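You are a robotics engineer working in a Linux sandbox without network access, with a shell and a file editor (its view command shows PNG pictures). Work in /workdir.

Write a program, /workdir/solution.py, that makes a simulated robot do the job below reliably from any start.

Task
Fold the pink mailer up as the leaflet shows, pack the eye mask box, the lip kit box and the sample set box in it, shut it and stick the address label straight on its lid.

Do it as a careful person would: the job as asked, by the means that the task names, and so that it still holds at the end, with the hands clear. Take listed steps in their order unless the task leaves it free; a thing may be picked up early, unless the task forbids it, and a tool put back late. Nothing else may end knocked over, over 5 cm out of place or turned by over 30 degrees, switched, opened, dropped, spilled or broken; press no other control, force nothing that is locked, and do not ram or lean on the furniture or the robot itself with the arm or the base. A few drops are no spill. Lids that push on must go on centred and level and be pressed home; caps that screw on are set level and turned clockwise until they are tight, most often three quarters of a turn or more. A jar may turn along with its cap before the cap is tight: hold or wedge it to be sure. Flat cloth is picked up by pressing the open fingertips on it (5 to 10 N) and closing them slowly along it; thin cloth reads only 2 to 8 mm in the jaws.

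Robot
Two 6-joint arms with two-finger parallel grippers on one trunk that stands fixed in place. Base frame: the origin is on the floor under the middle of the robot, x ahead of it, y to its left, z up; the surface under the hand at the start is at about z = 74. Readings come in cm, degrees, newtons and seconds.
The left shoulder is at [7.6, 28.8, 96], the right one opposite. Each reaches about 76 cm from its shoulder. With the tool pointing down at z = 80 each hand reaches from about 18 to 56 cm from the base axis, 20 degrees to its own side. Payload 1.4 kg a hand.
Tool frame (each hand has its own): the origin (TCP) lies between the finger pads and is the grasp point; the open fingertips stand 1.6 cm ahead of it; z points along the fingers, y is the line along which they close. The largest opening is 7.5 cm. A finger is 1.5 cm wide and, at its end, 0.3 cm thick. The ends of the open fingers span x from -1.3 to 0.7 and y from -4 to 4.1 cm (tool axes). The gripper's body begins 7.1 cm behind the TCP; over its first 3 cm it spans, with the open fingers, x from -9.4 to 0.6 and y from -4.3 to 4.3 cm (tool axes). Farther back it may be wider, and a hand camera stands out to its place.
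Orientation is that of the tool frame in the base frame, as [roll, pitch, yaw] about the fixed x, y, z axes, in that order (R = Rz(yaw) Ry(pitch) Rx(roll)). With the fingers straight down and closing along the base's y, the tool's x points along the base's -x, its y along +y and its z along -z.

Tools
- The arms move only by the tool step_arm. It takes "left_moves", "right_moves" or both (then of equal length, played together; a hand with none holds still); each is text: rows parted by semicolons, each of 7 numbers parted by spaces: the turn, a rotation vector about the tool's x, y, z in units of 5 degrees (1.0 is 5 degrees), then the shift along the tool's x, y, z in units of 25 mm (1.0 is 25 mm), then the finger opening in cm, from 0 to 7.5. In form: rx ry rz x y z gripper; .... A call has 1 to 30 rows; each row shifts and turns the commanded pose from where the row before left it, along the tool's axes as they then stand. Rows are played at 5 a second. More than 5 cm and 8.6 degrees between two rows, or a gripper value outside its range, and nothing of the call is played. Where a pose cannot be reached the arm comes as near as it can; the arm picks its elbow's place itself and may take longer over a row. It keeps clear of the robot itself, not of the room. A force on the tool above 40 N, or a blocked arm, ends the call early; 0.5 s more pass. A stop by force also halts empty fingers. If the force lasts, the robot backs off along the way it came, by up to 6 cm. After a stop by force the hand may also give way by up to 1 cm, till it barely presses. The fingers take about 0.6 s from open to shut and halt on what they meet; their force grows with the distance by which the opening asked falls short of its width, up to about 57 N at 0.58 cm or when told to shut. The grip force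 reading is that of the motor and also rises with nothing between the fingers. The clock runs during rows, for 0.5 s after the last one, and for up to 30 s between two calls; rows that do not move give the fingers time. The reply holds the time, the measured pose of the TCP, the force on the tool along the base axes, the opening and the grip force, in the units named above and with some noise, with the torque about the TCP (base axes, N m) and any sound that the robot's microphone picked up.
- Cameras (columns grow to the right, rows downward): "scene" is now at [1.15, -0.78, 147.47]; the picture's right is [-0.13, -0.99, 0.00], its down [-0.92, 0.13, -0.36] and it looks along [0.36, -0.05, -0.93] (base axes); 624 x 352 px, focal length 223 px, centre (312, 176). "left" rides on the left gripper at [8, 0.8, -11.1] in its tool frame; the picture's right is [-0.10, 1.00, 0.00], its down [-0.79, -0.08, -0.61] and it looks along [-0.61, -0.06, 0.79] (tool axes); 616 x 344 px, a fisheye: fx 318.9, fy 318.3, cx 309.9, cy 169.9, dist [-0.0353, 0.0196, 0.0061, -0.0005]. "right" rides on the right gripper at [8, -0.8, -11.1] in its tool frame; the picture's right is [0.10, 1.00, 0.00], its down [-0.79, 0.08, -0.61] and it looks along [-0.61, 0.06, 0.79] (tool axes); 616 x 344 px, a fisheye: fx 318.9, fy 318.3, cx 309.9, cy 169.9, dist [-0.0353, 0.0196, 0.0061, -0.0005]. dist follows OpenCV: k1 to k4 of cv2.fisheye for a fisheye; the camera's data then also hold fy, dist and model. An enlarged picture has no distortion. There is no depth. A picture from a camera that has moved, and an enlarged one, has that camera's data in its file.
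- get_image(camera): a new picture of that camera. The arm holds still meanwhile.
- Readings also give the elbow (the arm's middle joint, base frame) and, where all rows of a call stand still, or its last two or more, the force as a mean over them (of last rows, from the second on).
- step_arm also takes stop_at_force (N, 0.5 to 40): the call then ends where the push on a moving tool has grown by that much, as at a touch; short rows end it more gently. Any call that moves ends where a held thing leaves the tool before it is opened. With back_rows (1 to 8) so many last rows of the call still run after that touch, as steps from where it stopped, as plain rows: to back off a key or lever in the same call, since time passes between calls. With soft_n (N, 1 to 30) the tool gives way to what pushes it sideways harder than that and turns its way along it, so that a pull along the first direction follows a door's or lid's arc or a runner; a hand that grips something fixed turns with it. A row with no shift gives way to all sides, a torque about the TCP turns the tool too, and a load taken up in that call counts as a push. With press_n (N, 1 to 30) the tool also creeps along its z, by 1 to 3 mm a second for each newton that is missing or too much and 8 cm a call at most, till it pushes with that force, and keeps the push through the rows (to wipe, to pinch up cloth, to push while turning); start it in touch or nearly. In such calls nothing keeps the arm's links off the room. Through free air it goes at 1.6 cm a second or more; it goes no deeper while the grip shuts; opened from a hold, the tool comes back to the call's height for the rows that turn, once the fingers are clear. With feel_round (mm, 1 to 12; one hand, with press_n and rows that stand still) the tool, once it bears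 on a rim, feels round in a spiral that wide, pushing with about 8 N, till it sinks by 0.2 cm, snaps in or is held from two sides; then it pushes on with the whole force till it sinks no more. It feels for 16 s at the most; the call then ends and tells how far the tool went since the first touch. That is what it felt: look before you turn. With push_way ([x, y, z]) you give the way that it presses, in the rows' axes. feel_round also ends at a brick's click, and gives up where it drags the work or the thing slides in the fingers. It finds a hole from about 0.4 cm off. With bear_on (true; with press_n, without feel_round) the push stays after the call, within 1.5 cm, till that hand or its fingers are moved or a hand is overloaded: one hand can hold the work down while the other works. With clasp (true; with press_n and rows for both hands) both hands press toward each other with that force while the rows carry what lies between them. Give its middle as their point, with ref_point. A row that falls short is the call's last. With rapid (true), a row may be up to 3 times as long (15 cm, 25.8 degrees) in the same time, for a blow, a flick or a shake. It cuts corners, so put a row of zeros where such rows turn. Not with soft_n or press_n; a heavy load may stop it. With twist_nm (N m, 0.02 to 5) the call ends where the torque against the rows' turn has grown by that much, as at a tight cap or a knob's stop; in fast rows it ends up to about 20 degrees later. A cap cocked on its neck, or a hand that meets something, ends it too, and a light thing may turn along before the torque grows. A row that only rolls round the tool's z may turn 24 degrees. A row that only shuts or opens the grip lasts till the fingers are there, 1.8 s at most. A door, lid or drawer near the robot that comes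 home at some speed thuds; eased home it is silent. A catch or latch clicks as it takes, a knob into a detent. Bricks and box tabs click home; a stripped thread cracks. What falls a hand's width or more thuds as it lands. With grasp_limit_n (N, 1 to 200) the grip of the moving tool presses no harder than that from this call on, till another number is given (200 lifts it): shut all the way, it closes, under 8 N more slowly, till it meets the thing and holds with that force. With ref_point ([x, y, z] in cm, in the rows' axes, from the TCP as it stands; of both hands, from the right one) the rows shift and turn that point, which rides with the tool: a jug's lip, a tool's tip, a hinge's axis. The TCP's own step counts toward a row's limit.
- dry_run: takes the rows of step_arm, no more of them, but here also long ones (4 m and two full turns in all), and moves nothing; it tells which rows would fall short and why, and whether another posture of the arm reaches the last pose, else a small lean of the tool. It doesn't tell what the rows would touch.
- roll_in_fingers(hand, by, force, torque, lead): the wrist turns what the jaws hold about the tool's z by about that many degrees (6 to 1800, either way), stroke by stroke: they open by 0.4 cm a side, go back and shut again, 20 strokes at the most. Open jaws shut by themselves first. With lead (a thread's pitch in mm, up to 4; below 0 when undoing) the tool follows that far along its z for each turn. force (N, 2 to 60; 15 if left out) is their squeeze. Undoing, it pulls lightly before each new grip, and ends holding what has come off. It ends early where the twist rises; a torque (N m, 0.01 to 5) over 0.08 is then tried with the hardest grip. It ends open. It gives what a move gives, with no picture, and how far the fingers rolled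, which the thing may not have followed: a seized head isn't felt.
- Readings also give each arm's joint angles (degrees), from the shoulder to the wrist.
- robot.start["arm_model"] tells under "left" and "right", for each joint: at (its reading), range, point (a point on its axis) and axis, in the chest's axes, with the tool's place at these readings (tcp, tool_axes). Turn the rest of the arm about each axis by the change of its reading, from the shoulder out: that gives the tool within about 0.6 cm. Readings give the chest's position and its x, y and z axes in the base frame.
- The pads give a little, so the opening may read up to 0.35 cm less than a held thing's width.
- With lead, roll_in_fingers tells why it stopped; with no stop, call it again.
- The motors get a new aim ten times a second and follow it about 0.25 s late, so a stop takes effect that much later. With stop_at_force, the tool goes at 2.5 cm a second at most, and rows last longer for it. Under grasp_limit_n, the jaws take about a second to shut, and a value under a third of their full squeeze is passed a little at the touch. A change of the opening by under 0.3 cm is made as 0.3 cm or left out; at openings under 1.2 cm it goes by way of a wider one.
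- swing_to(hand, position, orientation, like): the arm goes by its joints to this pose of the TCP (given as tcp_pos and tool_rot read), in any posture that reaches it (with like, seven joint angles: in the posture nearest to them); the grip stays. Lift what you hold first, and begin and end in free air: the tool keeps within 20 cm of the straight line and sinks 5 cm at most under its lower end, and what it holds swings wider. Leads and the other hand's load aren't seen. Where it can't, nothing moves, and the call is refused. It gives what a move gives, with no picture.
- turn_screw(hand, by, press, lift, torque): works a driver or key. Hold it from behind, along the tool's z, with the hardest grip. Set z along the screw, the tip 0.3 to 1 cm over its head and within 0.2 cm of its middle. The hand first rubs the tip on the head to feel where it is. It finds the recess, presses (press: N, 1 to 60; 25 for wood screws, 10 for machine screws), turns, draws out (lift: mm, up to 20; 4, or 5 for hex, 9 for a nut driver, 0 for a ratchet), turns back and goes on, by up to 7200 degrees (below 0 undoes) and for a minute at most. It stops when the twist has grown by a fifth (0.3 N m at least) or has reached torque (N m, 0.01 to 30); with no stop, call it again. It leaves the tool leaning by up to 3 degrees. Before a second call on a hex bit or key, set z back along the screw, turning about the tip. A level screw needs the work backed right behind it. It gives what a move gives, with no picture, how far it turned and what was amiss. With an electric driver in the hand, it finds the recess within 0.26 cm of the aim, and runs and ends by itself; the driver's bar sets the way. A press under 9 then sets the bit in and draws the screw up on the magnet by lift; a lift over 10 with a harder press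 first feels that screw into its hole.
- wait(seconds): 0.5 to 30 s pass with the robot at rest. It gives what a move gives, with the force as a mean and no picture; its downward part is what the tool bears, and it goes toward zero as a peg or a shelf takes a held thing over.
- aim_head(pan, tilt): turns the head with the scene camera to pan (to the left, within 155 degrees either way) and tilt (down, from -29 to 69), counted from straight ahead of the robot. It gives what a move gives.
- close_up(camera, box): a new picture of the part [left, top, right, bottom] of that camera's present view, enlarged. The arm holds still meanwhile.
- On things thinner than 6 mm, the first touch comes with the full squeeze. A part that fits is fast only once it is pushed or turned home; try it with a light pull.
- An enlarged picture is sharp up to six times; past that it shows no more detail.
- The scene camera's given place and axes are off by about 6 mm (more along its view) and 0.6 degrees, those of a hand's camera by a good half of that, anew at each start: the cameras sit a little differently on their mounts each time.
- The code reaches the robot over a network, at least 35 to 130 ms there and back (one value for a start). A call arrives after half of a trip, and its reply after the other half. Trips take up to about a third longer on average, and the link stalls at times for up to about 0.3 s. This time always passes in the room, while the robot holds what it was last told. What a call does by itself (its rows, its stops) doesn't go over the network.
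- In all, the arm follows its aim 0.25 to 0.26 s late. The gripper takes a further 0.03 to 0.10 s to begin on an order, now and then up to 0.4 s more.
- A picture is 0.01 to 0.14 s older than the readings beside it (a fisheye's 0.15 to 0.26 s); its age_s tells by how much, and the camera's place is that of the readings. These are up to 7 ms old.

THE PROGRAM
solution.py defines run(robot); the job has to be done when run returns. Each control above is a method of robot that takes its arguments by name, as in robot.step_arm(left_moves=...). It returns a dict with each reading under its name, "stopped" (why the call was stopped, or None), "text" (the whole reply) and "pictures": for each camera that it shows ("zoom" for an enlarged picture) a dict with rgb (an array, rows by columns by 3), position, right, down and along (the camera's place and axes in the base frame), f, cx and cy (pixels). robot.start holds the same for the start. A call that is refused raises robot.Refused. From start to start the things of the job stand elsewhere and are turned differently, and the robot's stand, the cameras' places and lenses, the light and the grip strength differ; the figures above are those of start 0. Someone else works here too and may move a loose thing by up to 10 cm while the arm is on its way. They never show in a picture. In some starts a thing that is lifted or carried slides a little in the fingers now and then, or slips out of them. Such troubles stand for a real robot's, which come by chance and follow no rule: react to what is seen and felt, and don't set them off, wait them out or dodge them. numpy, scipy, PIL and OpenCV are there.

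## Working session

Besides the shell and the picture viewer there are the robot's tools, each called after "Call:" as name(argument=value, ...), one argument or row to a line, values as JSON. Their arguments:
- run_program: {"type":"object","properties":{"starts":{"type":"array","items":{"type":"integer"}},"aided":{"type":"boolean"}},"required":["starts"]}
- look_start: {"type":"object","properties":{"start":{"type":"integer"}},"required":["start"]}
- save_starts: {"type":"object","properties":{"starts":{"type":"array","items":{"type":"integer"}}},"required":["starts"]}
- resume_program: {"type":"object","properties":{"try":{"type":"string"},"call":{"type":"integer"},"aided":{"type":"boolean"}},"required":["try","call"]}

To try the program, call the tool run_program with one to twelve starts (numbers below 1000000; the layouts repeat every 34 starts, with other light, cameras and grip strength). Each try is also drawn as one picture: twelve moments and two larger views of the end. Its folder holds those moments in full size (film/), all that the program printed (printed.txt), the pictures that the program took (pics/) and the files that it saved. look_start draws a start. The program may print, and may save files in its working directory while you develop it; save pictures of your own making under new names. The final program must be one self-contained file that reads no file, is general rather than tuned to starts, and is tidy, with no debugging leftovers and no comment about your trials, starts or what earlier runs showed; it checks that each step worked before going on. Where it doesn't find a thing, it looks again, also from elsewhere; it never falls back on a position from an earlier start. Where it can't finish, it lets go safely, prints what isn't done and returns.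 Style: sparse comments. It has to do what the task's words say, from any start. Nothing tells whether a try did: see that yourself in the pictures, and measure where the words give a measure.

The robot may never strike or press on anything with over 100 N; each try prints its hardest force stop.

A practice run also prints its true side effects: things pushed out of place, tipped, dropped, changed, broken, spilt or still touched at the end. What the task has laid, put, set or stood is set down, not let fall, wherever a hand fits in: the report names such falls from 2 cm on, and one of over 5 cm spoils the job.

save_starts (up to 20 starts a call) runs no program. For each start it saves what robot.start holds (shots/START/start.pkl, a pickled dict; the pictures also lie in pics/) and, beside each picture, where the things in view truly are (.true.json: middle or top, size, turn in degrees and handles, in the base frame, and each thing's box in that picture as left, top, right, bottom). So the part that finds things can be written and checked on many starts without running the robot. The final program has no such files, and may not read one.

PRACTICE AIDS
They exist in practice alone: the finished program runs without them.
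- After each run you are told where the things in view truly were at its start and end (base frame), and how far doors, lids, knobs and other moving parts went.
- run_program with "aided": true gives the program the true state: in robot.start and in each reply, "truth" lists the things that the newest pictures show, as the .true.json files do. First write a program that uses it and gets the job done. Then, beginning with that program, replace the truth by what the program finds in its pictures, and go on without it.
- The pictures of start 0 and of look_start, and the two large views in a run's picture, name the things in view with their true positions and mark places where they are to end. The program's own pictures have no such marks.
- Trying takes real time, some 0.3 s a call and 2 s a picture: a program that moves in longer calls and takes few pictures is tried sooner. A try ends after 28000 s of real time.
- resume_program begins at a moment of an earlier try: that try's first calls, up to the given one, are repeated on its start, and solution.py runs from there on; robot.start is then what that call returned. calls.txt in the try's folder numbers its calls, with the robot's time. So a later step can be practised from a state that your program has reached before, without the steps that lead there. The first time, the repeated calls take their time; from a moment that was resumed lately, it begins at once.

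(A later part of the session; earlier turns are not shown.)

```bash
cd /workdir && cat src/i_sides.py src/j_lid.py
```

```text
def carry_box(job, arm, x, y, yaw, free=None, press=5):
    """Carry the mailer by the pinch that the arm has on it, and press it on the table."""
    m, pose = job.m, arm.pose.opened(0)
    goal = Mailer.lying(x, y, yaw, m.angles)
    there = pose.carried(m, goal)
    job.rig.go(arm, pose.moved(1.5 * Z), there.moved(1.5 * Z), there.pushing(-press * Z), speed=1.5)
    job.m = goal
    job.look(free or dict(front=2, back=4, lid=1))


def flap_pose(m, side, u, z, grip, tilt, lean):
    """The inner fingertip at that place in the middle of a side flap."""
    return at(m(side * u, -0.3, z), side_tool(m, side, tilt, lean), grip, side)


def flap_approach(m, side):
    under = flap_pose(m, side, 19.5, 1.8, 0, 52, 10)
    return [under.moved(4.3 * side * m.R[:, 0] + height * Z) for height in (8, 1.5)] + [under]


def side_pose(m, side, grip, tilt=0, height=1.5):
    """A pinch of the folded side wall from above."""
    return at(m(side * 8.95, -0.3, height), side_tool(m, side, tilt, 25), grip)


def roll_side(job, side):
    """Roll a side flap over the ears and squeeze it till its tabs click into the floor."""
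    rig, m, arm, end = job.rig, job.m, job.arm(side), "LR"[side > 0]
    holder, hold = arm.other, arm.other.goal
    above, *under = flap_approach(m, side)

    def poses(*places):
        return [flap_pose(m, side, *place) for place in places]

    rig.move({holder: [hold.moved(4 * Z)], arm: [above.freely()]}, speed=1.5)
    rig.go(arm, *under)
    rig.move({holder: [hold], arm: poses((18.5, 4.5, 0, 52, 12))}, speed=1.0, together=True)
    see(job, "under")  #D
    over = poses((16.5, 8, 0, 52, 14), (13.5, 10.2, 1, 52, 16), (10.2, 11, 4, 52, 18), (7.8, 10.4, 6.5, 54, 20),
                 (6.5, 8.8, 7, 56, 20), (6.5, 7.2, 6.6, 58, 20), (6.9, 6, 6, 60, 20))
    rig.go(arm, *over[:-1], over[-1].pushing(-5 * Z), speed=1.5)
    peek(job, arm, "pressed")  #D
    clicks = rig.clicks
    for pose in poses((5.6, 5.2, 6, 40, 22), (5, 3.8, 5.6, 20, 24), (5.6, 2.4, 4.4, 5, 25), (6.6, 1.7, 3.2, 0, 25), (7.9, 1.6, 1.6, 0, 25)):
        rig.go(arm, pose, speed=1.0, spin=5)
    peek(job, arm, "low")  #D
    job.m = m.bent(**{"outer" + end: 90, "top" + end: 85, "inner" + end: 95})
    aside = at(hold.p + hold.R @ TIP, turn(-5 * side * m.R[:, 1]) @ hold.R, 0, push=hold.push)
    for _ in range(4):
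        rig.go(arm, *[side_pose(m, side, 0)] * 3, grasp_limit_n=200)
        rig.move({arm: [side_pose(m, side, 0, -11).pushing(-9 * Z)], holder: [aside]}, spin=3, together=True)
        peek(job, arm, "tilt")  #D
        rig.go(arm, side_pose(m, side, 1.5, -11), side_pose(m, side, 2.2, -11))
        rig.move({arm: [side_pose(m, side, 2.2)], holder: [hold]}, together=True)
        peek(job, arm, "open")  #D
        if rig.clicks > clicks:
            return
    raise Failed("a side wall did not click home")


def left_side(job):
    carry_box(job, job.right, 39, job.left_y, -88)
    fold_ears(job, -1)
    roll_side(job, -1)


def right_side(job):
    rig, m = job.rig, job.m
    rig.go(job.left, side_pose(m, -1, 3, height=2.5), *[side_pose(m, -1, 0, height=2.5)] * 3, speed=2)
    print("   left wall", job.left.opening)  #D
    if not DOUBLE < job.left.opening < 1.4:
        raise Failed("the left wall was missed")
    release(job, job.right, back=9)
    job.park(job.right)
    job.look(dict(front=2, back=4, lid=1))
    carry_box(job, job.left, 39, 3, -92, dict(front=2, back=4, lid=1, earBR=8, earFR=8))
    fold_ears(job, 1)
    roll_side(job, 1)
    release(job, job.left, job.right, back=9)
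    job.park(job.left, job.right)
    job.look(dict(front=1, back=4, lid=2, wingL=4, wingR=6, tuck=2))


WING_PINCH = {1: (5.0, 2.6, 12), -1: (6.8, 3.6, 30)}


def lid_pose(m, side, height, depth, lean, grip, off=0.0):
    """Fingers in the lid's plane, coming from that side and leaning towards its crease."""
    R, (c, s) = m.frame("lid"), cs(lean)
    point = m.on("lid", side * (8.18 - depth), 12.19 + height, CARD / 2 + off)
    return at(point, tool(R @ V(-side * c, -s, 0), side * R[:, 2]), grip)


def wing_pinch(m, side, grip=0):
    return lid_pose(m, side, *WING_PINCH[side], grip, 0.35)


def wing_way(m, side):
    """Poses in which one finger pushes a wing right round, while the other passes behind the lid."""
    pinch, name = wing_pinch(m, side, 1.8), "wing" + "LR"[side > 0]

    def tip(angle, grip=7.5, radius=3.8):
        bent = m.bent(**{name: angle})
        push = np.interp(angle, (-20, 20, 120, 155), (0, 2, 2, 0)) * bent.frame(name)[:, 2]
        return at(bent.on(name, side * (8.18 + radius), 12.69 + WING_PINCH[side][0], -0.3), pinch.R, grip, side, push)

    return [tip(-40).back(5).freely(), *map(tip, range(-40, 141, 20)), tip(155, 7.5, 4.0), tip(160, 2.4, 3.8), pinch]


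def tuck_pose(m, lid, tuck, grip=None):
    """The left hand astride the tuck flap's crease, one fingertip on the lid and one on the flap."""
    m, (c, s) = m.bent(lid=lid, tuck=tuck), cs(20)
    a, b = m.on("lid", -3, 19.64, 0), m.on("tuck", -3, 27.64, 0)
    R = tool(c * np.cross(m.R[:, 0], unit(b - a)) + s * m.R[:, 0], a - b)
    return at(a, R, grip or np.linalg.norm(b - a), 1)


def hold_lid(job):
    rig, arm = job.rig, job.right
    for _ in range(3):
        wide = lid_pose(job.m, 1, 7, 2.6, 30, 5, -0.3)
        rig.go(arm, wide.back(11).freely(), wide.back(7))
        if job.look(dict(back=1, lid=3, wingL=4, wingR=6, tuck=2)) > 2.5:
            continue
        rig.go(arm, lid_pose(job.m, 1, 7, 2.6, 30, 5, -0.3), lid_pose(job.m, 1, 7, 2.6, 30, 2.5))
        if rig.grip(arm, 0) > PINCHED:
            return
        release(job, arm, opening=5, back=11)
    raise Failed("the lid was missed")


def fold_wing(job, side):
    """Fold a wing of the lid and pinch it flat, while the other hand holds the lid."""
    rig, arm, name = job.rig, job.arm(side), "wing" + "LR"[side > 0]
    rig.go(arm.other, arm.other.goal.pushing(-6 * Z))
    for _ in range(3):
        way = wing_way(job.m, side)
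        rig.go(arm, *way[:2])
        rig.go(arm, *way[2:], speed=1.5)
        rig.grip(arm, 0, 30)
        print("   wing", side, arm.opening)  #D
        peek(job, arm, "pinched")  #D
        if arm.opening > DOUBLE:
            job.m = job.m.bent(**{name: 170})
            return
        release(job, arm, opening=4, back=8)
        job.m = job.m.bent(**{name: 40})
        job.look({"lid": 3, name: 20})
    raise Failed("a wing of the lid could not be folded")


def fold_wings(job):
    """Crease both wings; ends with the right one pinched against the lid."""
    def room(m):
        least = min(job.arm(side).rate(wing_way(m, side)[:3], job.fixtures()) for side in (-1, 1))
        return min(least, 2.5) - apart(m, job.m) / 10

    hold_lid(job)
    places = [Mailer.lying(x, y, yaw, job.m.angles) for x in (36, 37.5, 39) for y in (0, 2, 4) for yaw in (-91, -87, -83)]
    place = max([job.m, *places], key=room)
    print("   plan wings", place.t[:2], round(place.yaw), round(room(place), 1))  #D
    if place is not job.m:
        carry_box(job, job.right, *place.t[:2], place.yaw, dict(lid=3), 0)
    fold_wing(job, -1)
    release(job, job.right, opening=4, back=10)
    fold_wing(job, 1)
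    job.rig.call("wait", seconds=2)
    release(job, job.left, opening=4, back=9)
    job.m = job.m.bent(wingL=103)


def lower_lid(job):
    """Fold the tuck flap with the left hand and lower the lid by its wing till the flap is behind the front wall."""
    rig, left, right = job.rig, job.left, job.right
    job.look(dict(lid=5, tuck=2 + job.m["tuck"] / 8, wingL=8), half=24)
    lid = job.m["lid"] + 2
    m, (along, behind, _) = job.m.bent(lid=lid), job.m.R.T
    astride, hold = tuck_pose(m, lid, 118), right.goal.pushing(-behind - 2 * Z)

    def tip(angle, force=2.4, grip=7.5):
        bent = m.bent(tuck=angle)
        return at(bent.on("tuck", -3, 23.64 + np.interp(angle, (50, 114), (4.8, 4.0)), -0.1),
                  turn(along * np.interp(angle, (0, 90), (-25, 0))) @ astride.R, grip, -1, force * bent.frame("tuck")[:, 2])

    def lowered(angle):
        hinge = m.on("lid", 0, 12.19)
        return hold.carried(Block(hinge, np.eye(3), None), Block(hinge, turn(along * (angle - lid)), None))

    rig.go(left, tip(-30, 0).back(5).freely(), tip(-30, 0))
    rig.go(left, tip(-10, 0), *map(tip, range(0, 46, 15)), speed=1)
    rig.move({left: [*map(tip, range(60, 106, 15)), tip(114, 2.4, astride.grip + 0.6)], right: [hold]}, speed=1)
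    rig.go(left, astride.pushing(1.5 * behind), speed=1)
    peek(job, left, "astride")  #D
    rig.move({left: [tuck_pose(m, angle, 118).pushing(1.5 * behind) for angle in (56, 61, 66, 68)],
              right: [lowered(angle) for angle in (57, 63, 69, 73)]}, speed=0.5, spin=3, together=True)
    peek(job, left, "low")  #D
    job.m = m.bent(lid=69, tuck=100)
    rig.go(left, left.goal.back(3), left.goal.back(6), left.rest, speed=1.5)
    peek(job, right, "in")  #D
    job.look(dict(lid=4), half=24)
    if shows_front_rim(job):
        return True
    rig.go(right, *[lowered(angle) for angle in (66, 59, lid)], speed=1, spin=4)
    job.m = job.m.bent(lid=lid - 2, tuck=64)
    return False


def shows_front_rim(job):
    """Whether the cut top edge of the front wall is in sight, so that the tuck flap does not lie over it."""
    m = job.m
    view = job.rig.scene_view(m(0, -3, 6), 20)
    rim = np.array([[m(u, v - 5.9, 6.37) for u in np.r_[-6:-1.9:0.25, 2:6.1:0.25]] for v in np.linspace(-0.6, 0.6, 9)])
    share = view.sample(Silhouette(view, m).dashes, view.px(rim)).mean(1).max()
    print("   rim", NCALL[0], round(share, 2), brief(truth(job.rig.reply)))  #D
    return share > 0.3


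def lid_press(m, angle, force=0.0):
    """The left hand with one fingertip on the lid by its crease and the other nearer its front."""
    m, (c, s) = m.bent(lid=angle), cs(30)
    a, b, inward = m.on("lid", -4, 13.6, 0), m.on("lid", -2.3, 20.2, 0), m.frame("lid")[:, 2]
    R = tool(c * inward + s * np.cross(inward, unit(a - b)), a - b)
    return at(a, R, np.linalg.norm(a - b), 1, force * unit(inward - Z))


def lid_is_shut(job):
    """Whether the right hand's camera shows no card above the walls."""
    rig, m = job.rig, job.m
    pose = looking_at(m(0, -2, 7), side_tool(m, 1, 55, 0), 28)
    rig.go(job.right, pose.freely(), pose)
    view = rig.hand_view(job.right)
    m = fit_mailer([view], m, 0.5, 1.5).mailer
    above = np.array([[m(u, v, 8.2) for u in np.arange(-7.5, -2, 0.5)] for v in (-4.5, -4, -3.5)])
    share = (view.sample(view.red, view.px(above)) > 0.25).mean()
    print("   lid", NCALL[0], round(share, 2), brief(truth(job.rig.reply)))  #D
    job.park(job.right)
    return share < 0.6


def tuck_in(job):
    """Lower the lid with its wings and tuck flap inside the walls, and press it shut."""
    rig, left, right, first = job.rig, job.left, job.right, job.m
    m = Mailer.lying(42, 7, -76, first.angles)
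    rig.go(right, *[wing_pinch(first.towards(m, t), 1).moved(0.8 * Z) for t in (0, 0.5, 1)],
           *[wing_pinch(m.bent(lid=a), 1) for a in (0, 10, 20, 30, 40, 52)], speed=1.5, spin=5)
    job.m = m.bent(lid=49)
    if not any(lower_lid(job) for _ in range(3)):
        raise Failed("the tuck flap did not go in")
    m, hold = job.m, lid_press(job.m, 66)
    rig.go(left, hold.back(6).freely(), hold.back(1), lid_press(m, 66, 8), speed=1)
    peek(job, left, "held")  #D
    loose = right.goal.moved(-0.6 * right.goal.R[:, 1]).opened(1.9)
    rig.go(right, *[loose] * 3, loose.back(5), speed=0.8)
    peek(job, left, "free")  #D
    job.park(right)
    for seconds in (3, 20):
        rig.go(left, *[lid_press(m, angle, 8) for angle in range(int(job.m["lid"]) + 3, 97, 3)], speed=0.7, spin=3)
        peek(job, left, "pressed")  #D
        rig.call("wait", seconds=seconds)
        rig.go(left, lid_press(m, 90).back(1.5), lid_press(m, 90).back(7), left.rest, speed=2)
        job.m = m.bent(lid=90, tuck=90, wingL=100, wingR=100)
        job.look(shift=2, spin=6, half=24)
        if lid_is_shut(job) and shows_front_rim(job):
            return
        m = job.m = job.m.bent(lid=68)
        rig.go(left, lid_press(m, 68).back(6).freely(), lid_press(m, 68), speed=1)
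    raise Failed("the lid did not stay shut")
```

```bash
cd /workdir && cat src/f_job.py src/k_label.py src/y_run.py; cat dev/dbg.py dev/mk.sh dev/ex.sh dev/e.py
```

```text
class Job:
    """The robot and what it knows of the things on the table."""

    def __init__(self, robot):
        self.rig = Rig(robot)
        self.rig.obstacles = self.obstacles
        self.left, self.right = self.rig.left, self.rig.right
        self.m = self.table = self.label = None
        self.wall, self.leaflet, self.cartons = [], [], {}
        self.shift, self.left_y = np.zeros(2), 0.0

    def fixtures(self):
        return self.wall + self.leaflet + (self.label.blocks if self.label else [])

    def things(self):
        return self.fixtures() + [carton.block for carton in self.cartons.values()]

    def obstacles(self):
        return self.things() + (self.m.blocks() if self.m else [])

    def arm(self, side):
        """The arm on that side of the mailer; +1 is its right."""
        return self.right if side > 0 else self.left

    def place(self, x, y, yaw):
        """The mailer at a working place, shifted clear of the things around."""
        return Mailer.lying(*(self.shift + (x, y)), yaw, self.m.angles)

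    def park(self, *arms):
        self.rig.move({arm: [arm.rest] for arm in arms})

    def spread_arms(self):
        self.rig.move({arm: [at(V(4, 58 * arm.side, 98), ori(95 * arm.side)).freely()] for arm in (self.left, self.right)})

    def views(self, centre, half):
        """Ever new views of a place: enlarged, past the spread arms, with the head turned, and from the hands."""
        rig = self.rig
        yield rig.scene_view(centre, half)
        self.spread_arms()
        yield rig.scene_view(centre, half)
        for pan in (25, -25, 0):
            rig.call("aim_head", pan=pan, tilt=62)
            yield rig.scene_view()
        arm = self.left if centre[1] > 0 else self.right
        for offset in ((0, 0), (-8, 12), (-8, -12)):
            spot = V(min(centre[0], 42), centre[1], TABLE + 26) + (*offset, 0)
            pose = at(spot, ori(bearing(spot - arm.points[0]), 20))
            if arm.rate([pose], self.obstacles()) > 2:
                rig.go(arm, pose.freely(), pose)
                yield rig.hand_view(arm)

    def find(self, name, finder, centre, half, enough=0.6):
        for view in self.views(centre, half):
            thing, score = finder(view)
            print("   find", name, round(score, 2))  #D
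            if score > enough:
                return thing
        raise Failed(f"the {name} was not found")

    def look(self, free=None, arm=None, shift=1.0, spin=3.0, lift=0.0, half=32):
        """Fit the mailer and its free creases {name: spread} to new pictures; returns how far it has strayed."""
        known, middle = self.m, self.m.rim().mean(0)
        views = [self.rig.scene_view(middle, half)] + ([self.rig.hand_view(arm)] if arm else [])
        fit = fit_creases(views, known, shift, spin, free or {}, lift)
        if fit.share < 0.45:
            views[0] = self.rig.scene_view(middle, 45)
            other = fit_creases(views, Silhouette(views[0], known).best_place(known), 1.5, 4.0, free or {}, lift)
            fit = other if other.count > 1.25 * fit.count else fit
        self.m = fit.mailer
        seen(self, views, fit, known, free)  #D
        return np.linalg.norm(self.m.centre - known.centre) + abs(wrap(self.m.yaw - known.yaw)) / 6


def map_room(job, view):
    job.table = table = find_table(view)
    job.wall = [Block(table.centre + V(table.half[0] + 5, 0, 30), np.eye(3), V(5, 100, 40))]
    leaflet, share = find_leaflet(view, table)
    if share > 0.5:
        foot = Block(leaflet.centre - 13.3 * Z + 2 * unit(leaflet.R[:, 1] * (1, 1, 0)), rz(bearing(leaflet.R[:, 0])), V(21, 9.7, 0.5))
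        job.leaflet = [leaflet, foot]


def calibration_views(job, arm):
    """Pictures of the flat blank from several postures of the arm."""
    m, views = job.m, []
    spots = sorted((m(u, v) for u, v in ((0, 0), (0, 6), (0, 12), (0, 18), (10, 0), (-10, 0))),
                   key=lambda p: np.linalg.norm(p[:2] - (45, 0)))
    for heading, tilt, roll, height in ((15, 10, 0, 15), (75, 12, 0, 10), (45, 30, 55, 9)):
        R = ori(-arm.side * heading, tilt, -arm.side * roll)
        sight = R @ unit(V(-7.4, 0, 12.7))
        poses = (at(p + sight * height / sight[2], R, 7.5) for p in spots)
        pose = next((pose for pose in poses if arm.rate([pose], job.things(), arm.other.aim) > 0.5), None)
        if pose:
            job.rig.go(arm, pose.freely(), pose)
            views.append(job.rig.hand_view(arm))
    job.park(arm)
    return views


def recast(job, view):
    """Correct the places that were found before the scene camera was calibrated."""
    things = [job.label, *job.cartons.values()]
    pixels = [view.px(thing.centre) for thing in things]
    view.place()
    job.label, *cartons = (thing._replace(centre=view.on_level(px, thing.centre[2])) for thing, px in zip(things, pixels))
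    job.cartons = {carton.name: carton for carton in cartons}
    map_room(job, view)


def survey(job):
    """Find everything on the table and calibrate the arms and the cameras against the flat blank."""
    rig = job.rig
    job.spread_arms()
    rig.call("aim_head", pan=0, tilt=62)
    whole = rig.scene_view()
    map_room(job, whole)
    job.label = job.find("address label", find_label, V(38, 42, TABLE + Label.HEIGHT), 34)
    for name in Carton.KINDS:
        locate_carton(job, name)
    job.m = job.find("mailer", find_blank, V(40, 5, TABLE), 60)
    for _ in range(3):
        job.look(shift=1.5, spin=4.0, half=42)
        views = [rig.scene_view(), rig.scene_view(job.m(0, 7), 42)]
        priors = {None: (np.zeros(6), np.diag(rig.HEAD_SPREAD ** -2.0))}
        for arm in (job.right, job.left):
            own = calibration_views(job, arm)
            priors[arm] = calibrate_camera(arm, own)
            views += own
        # All pictures must show the blank at one place.
        if job.look(half=42) < 0.6:
            fit = fit_mailer(views, job.m, priors=priors)
            print("   calibrated", round(fit.share, 2), len(views), job.left.error[:6], job.right.error[:6])  #D
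            if fit.share > 0.4:
                job.m = fit.mailer
                recast(job, whole)
                return
        rig.head_error, job.left.error, job.right.error = np.zeros(6), *np.zeros((2, len(Arm.SPREAD)))
        job.spread_arms()
    raise Failed("the cameras do not agree on the mailer's place")


def label_pose(label, lean, sense):
    """A pinch of the label's near end; the sense tells which finger is uppermost."""
    c, s = cs(lean)
    return at(label(0, Label.PINCH), tool(label.R @ V(s, c, 0), sense * label.R[:, 2]), 0)


def peel_way(label, slope, lean, sense):
    """Poses that bring one finger under the label's end, turn that up to the slope, pinch it and peel it off."""
    held = label.raised(slope, -2.2)
    pinch, wide = label_pose(held, lean, sense), np.interp(slope, (40, 70), (4, 6.5))

    def under(share, grip, gap=0.0):
        edge = label.raised(share * slope, -2.2)(0, -4.75)
        return at(edge + held.R @ V(0, 1.25, -gap), pinch.R, grip, -sense)

    near = under(0, wide, 0.9)
    return [near.back(5).moved(3 * Z), near.back(2.5), near, under(0, wide), under(0.5, wide), under(0.9, 2), pinch,
            *[pinch.moved(label.R @ V(0, 0.15 * up, up)) for up in (2, 5, 9)]]


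def label_place(m):
    return Label(m(2.0, 0.1, 6.55), m.R)


def lay_way(goal, pinch, held):
    """Poses that lay the held label on its place, far end first."""
    def hand(chord, slope):
        R, pinched = goal.R @ rx(-slope), goal.raised(chord, 4.75)(0, Label.PINCH + 0.004 * abs(slope - chord))
        return pinch.carried(held, Label(pinched - Label.PINCH * R[:, 1], R))

    hover = hand(38, 38).moved(2 * Z)
    return [hover.moved(4 * Z), hover, hand(42, 38), hand(32, 38), hand(22, 38), hand(13, 36), hand(7, 35)]


def clasp_pose(m, side, off=0.0):
    return at(m(side * (9.5 + off), 0, 3.2), side_tool(m, side, 28, 28), 0, push=-3 * side * (off == 0) * m.R[:, 0])


def plan_label(job):
    """The pinch (slope, lean, sense) and the place of the mailer that leave the left hand most room."""
    arm, label, fixtures = job.left, job.label, job.fixtures()
    places = [Mailer.lying(x, y, yaw, job.m.angles) for yaw in (-70, -85, -100, -115, -130) for x, y in ((42, -2), (47, 0))]
    places = [job.m] + [m for m in places if arm.rate([clasp_pose(m, -1, 3).moved(7 * Z), clasp_pose(m, -1)], fixtures) > 2]

    def room(way, blocks):
        least = arm.rate(way, blocks, floor=0.2)
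        return min(least, 2.0) if least > 0.2 else -np.inf

    def peeling(slope, lean, sense):
        return room(peel_way(label, slope, lean, sense), job.obstacles()) - abs(slope - 40) / 25

    def laying(m, lean, sense):
        way = lay_way(label_place(m), label_pose(label, lean, sense), label)
        way = [way[0], way[-1], way[-1].moved(-2.5 * m.R[:, 1])]
        return room(way, fixtures + m.blocks("lid")) - (m is not job.m) * (0.4 + apart(m, job.m) / 30)

    best = (-np.inf,)
    for lean, sense in [(sense * lean, sense) for lean in (0, 12, -12, 24, -24, 36, 48, 60, 70) for sense in (1, -1)]:
        score, slope = max((peeling(slope, lean, sense), slope) for slope in (15, 28, 40, 50, 60, 68))
        score -= (lean / 60) ** 2
        if score + 2 > best[0]:
            more, k = max((laying(m, lean, sense), k) for k, m in enumerate(places))
            best = max(best, (score + more, (slope, lean, sense), k))
    if best[0] == -np.inf:
        raise Failed("the label is out of reach")
    print("   plan", round(best[0], 1), best[1], places[best[2]].t[:2], round(places[best[2]].yaw))  #D
    return best[1], places[best[2]]


def shift_box(job, goal):
    """Slide the shut mailer to the goal between the fingertips of both hands."""
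    def both(way, **options):
        job.rig.move({job.arm(side): way(side) for side in (-1, 1)}, **options)

    m = job.m
    both(lambda k: [clasp_pose(m, k, 3).moved(7 * Z).freely(), clasp_pose(m, k, 2), clasp_pose(m, k)], speed=2)
    both(lambda k: [clasp_pose(place, k) for place in drag_places(m, goal)], speed=1.5, together=True)
    job.m = goal
    both(lambda k: [clasp_pose(goal, k, 2), clasp_pose(goal, k, 3).moved(7 * Z), job.arm(k).rest])
    job.look(shift=2, spin=6, half=24)


def take_label(job):
    """Peel the label off its feeder and bring it over the lid: the left hand's pinch and where the label lies in it."""
    rig, arm = job.rig, job.left
    job.label = job.find("address label", find_label, job.label.centre, 30, 0.72)
    for _ in range(4):
        grasp, place = plan_label(job)
        if place is not job.m:
            shift_box(job, place)
        planned = label = job.label
        for k in range(2):
            pose = peel_way(label, *grasp)[k]
            rig.go(arm, *[pose.freely()][k:], pose, pose)
            view = rig.hand_view(arm)
            label, share = fit_label(view, label, 0.5)
            lseen(job, view, label, share)  #D
            if share < 0.4:
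                break
        if share >= 0.4 and apart(label, planned, 8) < 3:
            way = peel_way(label, *grasp)
            rig.go(arm, *way[1:6], speed=0.8)
            peek(job, arm, "under")  #D
            rig.go(arm, *[way[6]] * 5, grasp_limit_n=20)
            carried = arm.pose.opened(0), label.raised(grasp[0], -2.2)
            rig.go(arm, *way[7:], speed=1)
            peek(job, arm, "peeled")  #D
            job.look(half=24)
            above, hover = lay_way(label_place(job.m), *carried)[:2]
            rig.go(arm, above.freely(), above, hover, hover, speed=2)
            carried = label_in_hand(job, *carried)
            if carried:
                return carried
        job.park(job.right)
        rig.go(arm, arm.goal.back(3).moved(4 * Z), arm.rest.opened(arm.grip))
        job.label = job.find("address label", find_label, job.label.centre, 30, 0.72)
    raise Failed("the label could not be taken")


def label_in_hand(job, pinch, held):
    """The left hand's pose and the label as the right hand's camera shows it there, or None. Its free end droops a little."""
    rig, m, now = job.rig, job.m, job.left.pose.opened(0)
    Q = now.R @ pinch.R.T
    expected = Label(now.p + Q @ (held.centre - pinch.p), Q @ held.R).raised(4, Label.PINCH)
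    for R in (ori(75, 15, -60), ori(75, 15, -30), ori(100, 30, -30)):
        pose = looking_at(expected.centre, R, 24)
        if job.right.rate([pose], job.obstacles(), job.left.aim) < 1:
            continue
        rig.go(job.right, pose.freely(), pose, pose)
        view = rig.hand_view(job.right)
        box = fit_mailer([view], m, 0.5, 1.5).mailer
        label, share = fit_label(view, expected.carried(m, box), 0.2, 3)
        lseen(job, view, label, share, expected.carried(m, box)); print("   box", (box.t - m.t) @ m.R, box.yaw - m.yaw)  #D
        if share > 0.45:
            return now, label.carried(box, m).raised(-4, Label.PINCH)
    return None


def stick_label(job):
    rig, left, right = job.rig, job.left, job.right
    carried = take_label(job)
    goal = label_place(job.m)
    rig.go(left, *[lay_way(goal, *carried)[1]] * 2, speed=1)
    carried = label_in_hand(job, *carried) or carried
    rig.go(left, *lay_way(goal, *carried)[1:], speed=0.7)

    def dab(y):
        pose = at(goal(0.8, y), ori(job.m.yaw + 178, 32), 0)
        return [pose.moved(1.2 * Z), *[pose.pushing(-7 * Z)] * 2, pose.moved(1.2 * Z)]

    over, press = dab(1)[:2]
    rig.go(right, over.moved(5 * Z + 3 * goal.R[:, 0]).freely(), over, press, speed=1.5)
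    see(job, "laid", (0, 0, 7), 16)  #D
    rig.grip(left, 1.2)
    rig.go(left, left.goal.moved(-2.5 * goal.R[:, 1]), speed=0.6)
    rig.go(left, left.goal.moved(goal.R @ V(-1, -1.5, 1.5)), left.goal.moved(goal.R @ V(-8, -3, 6)), left.rest)
    rig.go(right, over, *[pose for y in (2.1, 3.2, 4.2, 0, -1.1, -2.2, -3.2, -4.2) for pose in dab(y)], over.moved(6 * Z), right.rest)
    job.look(dict(lid=4), half=24)
    goal = label_place(job.m)
    view = rig.scene_view(goal.centre, 16)
    label, share = fit_label(view, goal)
    lseen(job, view, label, share, goal)  #D
    if share < 0.5 or abs(wrap(bearing(label.R[:, 0]) - job.m.yaw)) > 8:
        raise Failed("the label does not lie straight on the lid")


STEPS = [survey, choose_places, clear_cartons, fetch_blank, crease_back_wall, raise_front_wall, clamp_walls, left_side, right_side, pack, fold_wings, tuck_in, stick_label]


import pickle, json, time, traceback
np.set_printoptions(suppress=True,linewidth=200,precision=2)
TRUE={"front wall":"front","back wall":"back","lid":"lid","tuck flap":"tuck"}
for s_,k_ in (("left","L"),("right","R")):
    for a_,b_ in (("outer wall","outer"),("wall top","top"),("inner wall","inner"),("front ear","earF"),("back ear","earB"),("lid wing","wing")): TRUE[s_+" "+a_]=b_+k_
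def things(r):
    t=r.get("truth") or []
    return t.get("things",[]) if isinstance(t,dict) else t
def truth(r):
    out={}
    for t in things(r):
        if "now" in t and t["name"][12:] in TRUE: out[TRUE[t["name"][12:]]]=t["now"]
        if t["name"]=="pink mailer": out["M"]=(t["centre"],t["yaw"],t["tilt"])
    if "M" in out:
        c,yaw=V(*out["M"][0]),out["M"][1]
        for t in things(r):
            n=TRUE.get(t["name"][12:],""); w={"B":"back","F":"front"}.get(n[3:4])
            if n[:3]=="ear" and w not in out and out.get(n,0)>80 and "centre" in t:
                p=(V(*t["centre"])-c)@rz(yaw); out[w+"~"]=round(bearing((abs(p[1])-5.9,p[2]))-40.6)
    return out
def draw(view,m,color=(0,255,0),im=None):
    if im is None: im=np.ascontiguousarray(view.pic["rgb"][:,:,::-1]).copy()
    for i,n in enumerate(NAMES):
        poly=np.array(PANELS[n][3]); pts=np.concatenate([np.linspace(a,b,8) for a,b in zip(poly,np.roll(poly,-1,0))])
        P=np.c_[pts,np.full(len(pts),0.15)]@m.Rs[i].T+m.ts[i]
        if ((P-view.eye)@view.axes[2]).min()<0.5: continue
        cv2.polylines(im,[np.round(view.px(P)*8).astype(np.int32)],True,color,1,cv2.LINE_AA,3)
    return im
class Fake:
    def __init__(s,start): s.start=start
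def dump(obj,path,robot):
    class P(pickle.Pickler):
        def persistent_id(s,o):
            if o is robot: return "robot"
            if isinstance(o,type) and globals().get(o.__name__) is o: return o.__name__
    P(open(path,"wb")).dump(obj)
def load(path,robot):
    class U(pickle.Unpickler):
        def persistent_load(s,n): return robot if n=="robot" else globals()[n]
    return U(open(path,"rb")).load()
def save(job,name):
    r=job.rig; reply=r.reply; r.reply=dict(reply); dump((job,NCALL[0]),name+".pkl",r.robot); r.reply=reply
    print("SAVED",name,"call",NCALL[0],"t",r.reply.get("time_s"))
def restore(robot,path):
    job,NCALL[0]=load(path,robot); return job
NCALL=[0]; LAST={}; label_droop=[None]
_call=Rig.call
STD=("time_s","left_","right_","left joints","right joints","chest","head pan")
def _logged(self,name,**a):
    NCALL[0]+=1; r=_call(self,name,**a)
    if name in("get_image","close_up"):
        if (a.get("camera")=="scene") or not LAST: LAST.clear()
        LAST.update(truth(r))
    else:
        LAST.clear()
        for l in r["text"].split("\n"):
            if l and not l.startswith(STD+("stops so far",)): print("   NOTE",NCALL[0],l[:260])
    return r
Rig.call=_logged
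def tell(job,arm,tag="",finger=0):
    g=arm.goal; off=TIP+finger*g.grip/2*Y
    print(f"   {tag} [{NCALL[0]}] {arm.name} tip",job.m.local(arm.tip(finger)),"goal",job.m.local(g.p+g.R@off),"F",arm.force@job.m.R,"open",arm.opening)
def brief(t): return " ".join(f"{k}={x}" for k,x in sorted(t.items()) if k=="M" or abs(x)>2).replace(", ",",").replace(".0 "," ")
def see(job,tag="",uvz=(0,5,3),half=32):
    v=job.rig.scene_view(job.m(*uvz),half); print("   SEE",NCALL[0],tag,brief(truth(job.rig.reply))); return v
def peek(job,arm,tag=""):
    v=job.rig.hand_view(arm); print("   PEEK",NCALL[0],tag,brief(truth(job.rig.reply))); return v
def seen(job,views,fit,known,free):
    m=fit.mailer; t=dict(LAST); M=t.pop("M",None); free=free or {}
    err=f"err {m.t[:2]-M[0][:2]} {wrap(m.yaw-M[1]):.0f} z{M[0][2]-74.1:.1f} tilt{M[2]}" if M else ""
    print(f"   LOOK {NCALL[0]} ({m.t[0]:.1f},{m.t[1]:.1f},{m.yaw:.0f}) moved {(m.t-known.t)[:2].round(1)} {wrap(m.yaw-known.yaw):.0f} share {fit.share:.2f}/{fit.count}",err,
          " ".join(f"{k}={m[k]:.0f}/{t[k]:.0f}" if k in t else f"{k}={m[k]:.0f}" for k in free),"|",brief({k:x for k,x in t.items() if k not in free and abs(x-m.angles.get(k,0))>4}))
    cv2.imwrite(f"fit{NCALL[0]:03d}.jpg",np.hstack([cv2.resize(draw(v,m),(624,352)) for v in views]))
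def ltruth(job): return [(t["centre"],t["yaw"],t["tilt"]) for t in things(job.rig.reply) if t["name"]=="address label"]
_print=print; LOGF=[None]
def print(*a,**k):
    if LOGF[0]: _print(*a,**k,file=LOGF[0],flush=True)
    if not LOGF[0] or str(a[0]).startswith(("FAILED","DONE")): _print(*a,**k)
def drive(robot,first=None,last=None,path=None):
    LOGF[0]=open("log.txt","w")
    job=restore(robot,path) if path else Job(robot); names=[s.__name__ for s in STEPS]
    for step in STEPS[names.index(first) if first else 0:names.index(last)+1 if last else None]:
        print("STEP",step.__name__)
        try: step(job)
        except Exception as e:
            print("FAILED",step.__name__,repr(e),"call",NCALL[0],[f"{f.name}:{f.lineno}" for f in traceback.extract_tb(e.__traceback__)][-4:]); save(job,"failed")
            try: see(job,"failed")
            except Exception: pass
            return job
        save(job,step.__name__)
    print("DONE")
    return job
def dlabel(v,l,c=(0,255,0),im=None):
    if im is None: im=np.ascontiguousarray(v.pic["rgb"][:,:,::-1]).copy()
    cv2.polylines(im,[np.round(v.px(np.array([l(a*3.5,b*4.75) for a,b in ((1,1),(1,-1),(-1,-1),(-1,1))]))*8).astype(np.int32)],True,c,1,cv2.LINE_AA,3); return im
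def lseen(job,v,l,share,exp=None):
    print("   LABEL",NCALL[0],l.centre,round(bearing(l.R[:,0]),1),"share",round(share,2),*(["off",(l.centre-exp.centre)@exp.R,label_droop[0]] if exp else []),ltruth(job))
    if v: cv2.imwrite(f"fit{NCALL[0]:03d}.jpg",dlabel(v,l))
def spy(job,arm,point,half=6,tag=""):
    rig=job.rig; whole=rig.hand_view(arm); reach=319*half/np.linalg.norm(point-whole.eye)*whole.size/whole.size[1]
    mid=np.clip(whole.px(point),reach,whole.size-reach); box=np.r_[mid-reach,mid+reach].astype(int).tolist()
    v=View(rig.call("close_up",camera=arm.name,box=box)["pictures"]["zoom"],rig,arm); o=arm.other
    print("   SPY",NCALL[0],tag,"tip",job.m.local(o.tip()),"goal",job.m.local(o.goal.p+o.goal.R@TIP),"open",o.opening,brief(truth(rig.reply)))
    im=draw(v,job.m); p,R=o.pose[:2]
    for k in(-1,1):
        P=p+V((0.6,k*o.opening/2,-3),(0.6,k*o.opening/2,1.6),(-0.5,k*o.opening/2,1.6),(-3.9,k*o.opening/2,-2))@R.T
        cv2.polylines(im,[np.round(v.px(P)*8).astype(np.int32)],False,(0,255,255),1,cv2.LINE_AA,3)
    cv2.imwrite(f"fit{NCALL[0]:03d}.jpg",im); return v
#!/bin/bash
# usage: mk.sh [last step]            whole run up to that step
#        mk.sh last first RUNDIR      resume: starts at step 'first' from the checkpoint before it
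cd /workdir; cat src/[a-y]_*.py dev/dbg.py > solution.py
python - "$@" <<'P'
import sys,re
a=sys.argv[1:]; src=open('solution.py').read(); exec(src)
names=[s.__name__ for s in STEPS]; last=a[0] if a and a[0]!='-' else None
if len(a)>1:
    path=f"/workdir/runs/{a[2]}/{names[names.index(a[1])-1]}.pkl"; n=load(path,None)[1]; print("resume",a[2],"call",n)
    body=f"drive(robot,{a[1]!r},{last!r},{path!r})"
else: body=f"drive(robot,None,{last!r})"
open('solution.py','a').write(f"def run(robot):\n    {body}\n")
P
#!/bin/bash
# usage: ex.sh RUNDIR checkpoint  (body of experiment in dev/e.py: def exp(job))
cd /workdir; cat src/[a-y]_*.py dev/dbg.py dev/e.py > solution.py
cat >> solution.py <<P

def run(robot):
    LOGF[0]=open("log.txt","w"); job=restore(robot,"/workdir/runs/$1/$2.pkl")
    try: exp(job)
    except Exception: print("FAILED",traceback.format_exc()[-600:])
    save(job,"end")
P
python -c "
exec(open('dev/env.py').read()); print('resume $1 call',load('runs/$1/$2.pkl',None)[1])"
def exp(job):
    rig,arm,left=job.rig,job.right,job.left
    fold_ears(job,1,66)
    for overlap in (0.3,0.05,-0.2,-0.45,-0.7):
        if job.m["back"]<72: pull_back_wall(job)
        print("=== overlap",overlap)
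        ok=clamp_ears(job,overlap); print("ok",ok)
        if ok:
            m=job.m; hold=left.goal
            rig.go(left,*[front_pose(m,88,1.5)]*3); see(job,"loose")
            rig.go(left,front_pose(m,88,1.5,-0.8).pushing(-3*m.R[:,1]),front_pose(m,88,1.5,-0.8).pushing(-3*m.R[:,1])); see(job,"tug3")
            rig.go(left,front_pose(m,88,1.5,-0.8).pushing(-6*m.R[:,1]),front_pose(m,88,1.5,-0.8).pushing(-6*m.R[:,1])); see(job,"tug6")
            rig.go(left,front_pose(m,85,1.5)); rig.grip(arm,1.5)
            rig.go(left,front_pose(m,85,1.5),*[front_pose(m,91,0)]*4,front_pose(m,91,0).pushing(-3*Z))
        release(job,arm,back=9)
        job.m=job.m.bent(back=min(job.m["back"],77)); job.look(dict(front=2,back=6,earBR=8,earFR=6))
```

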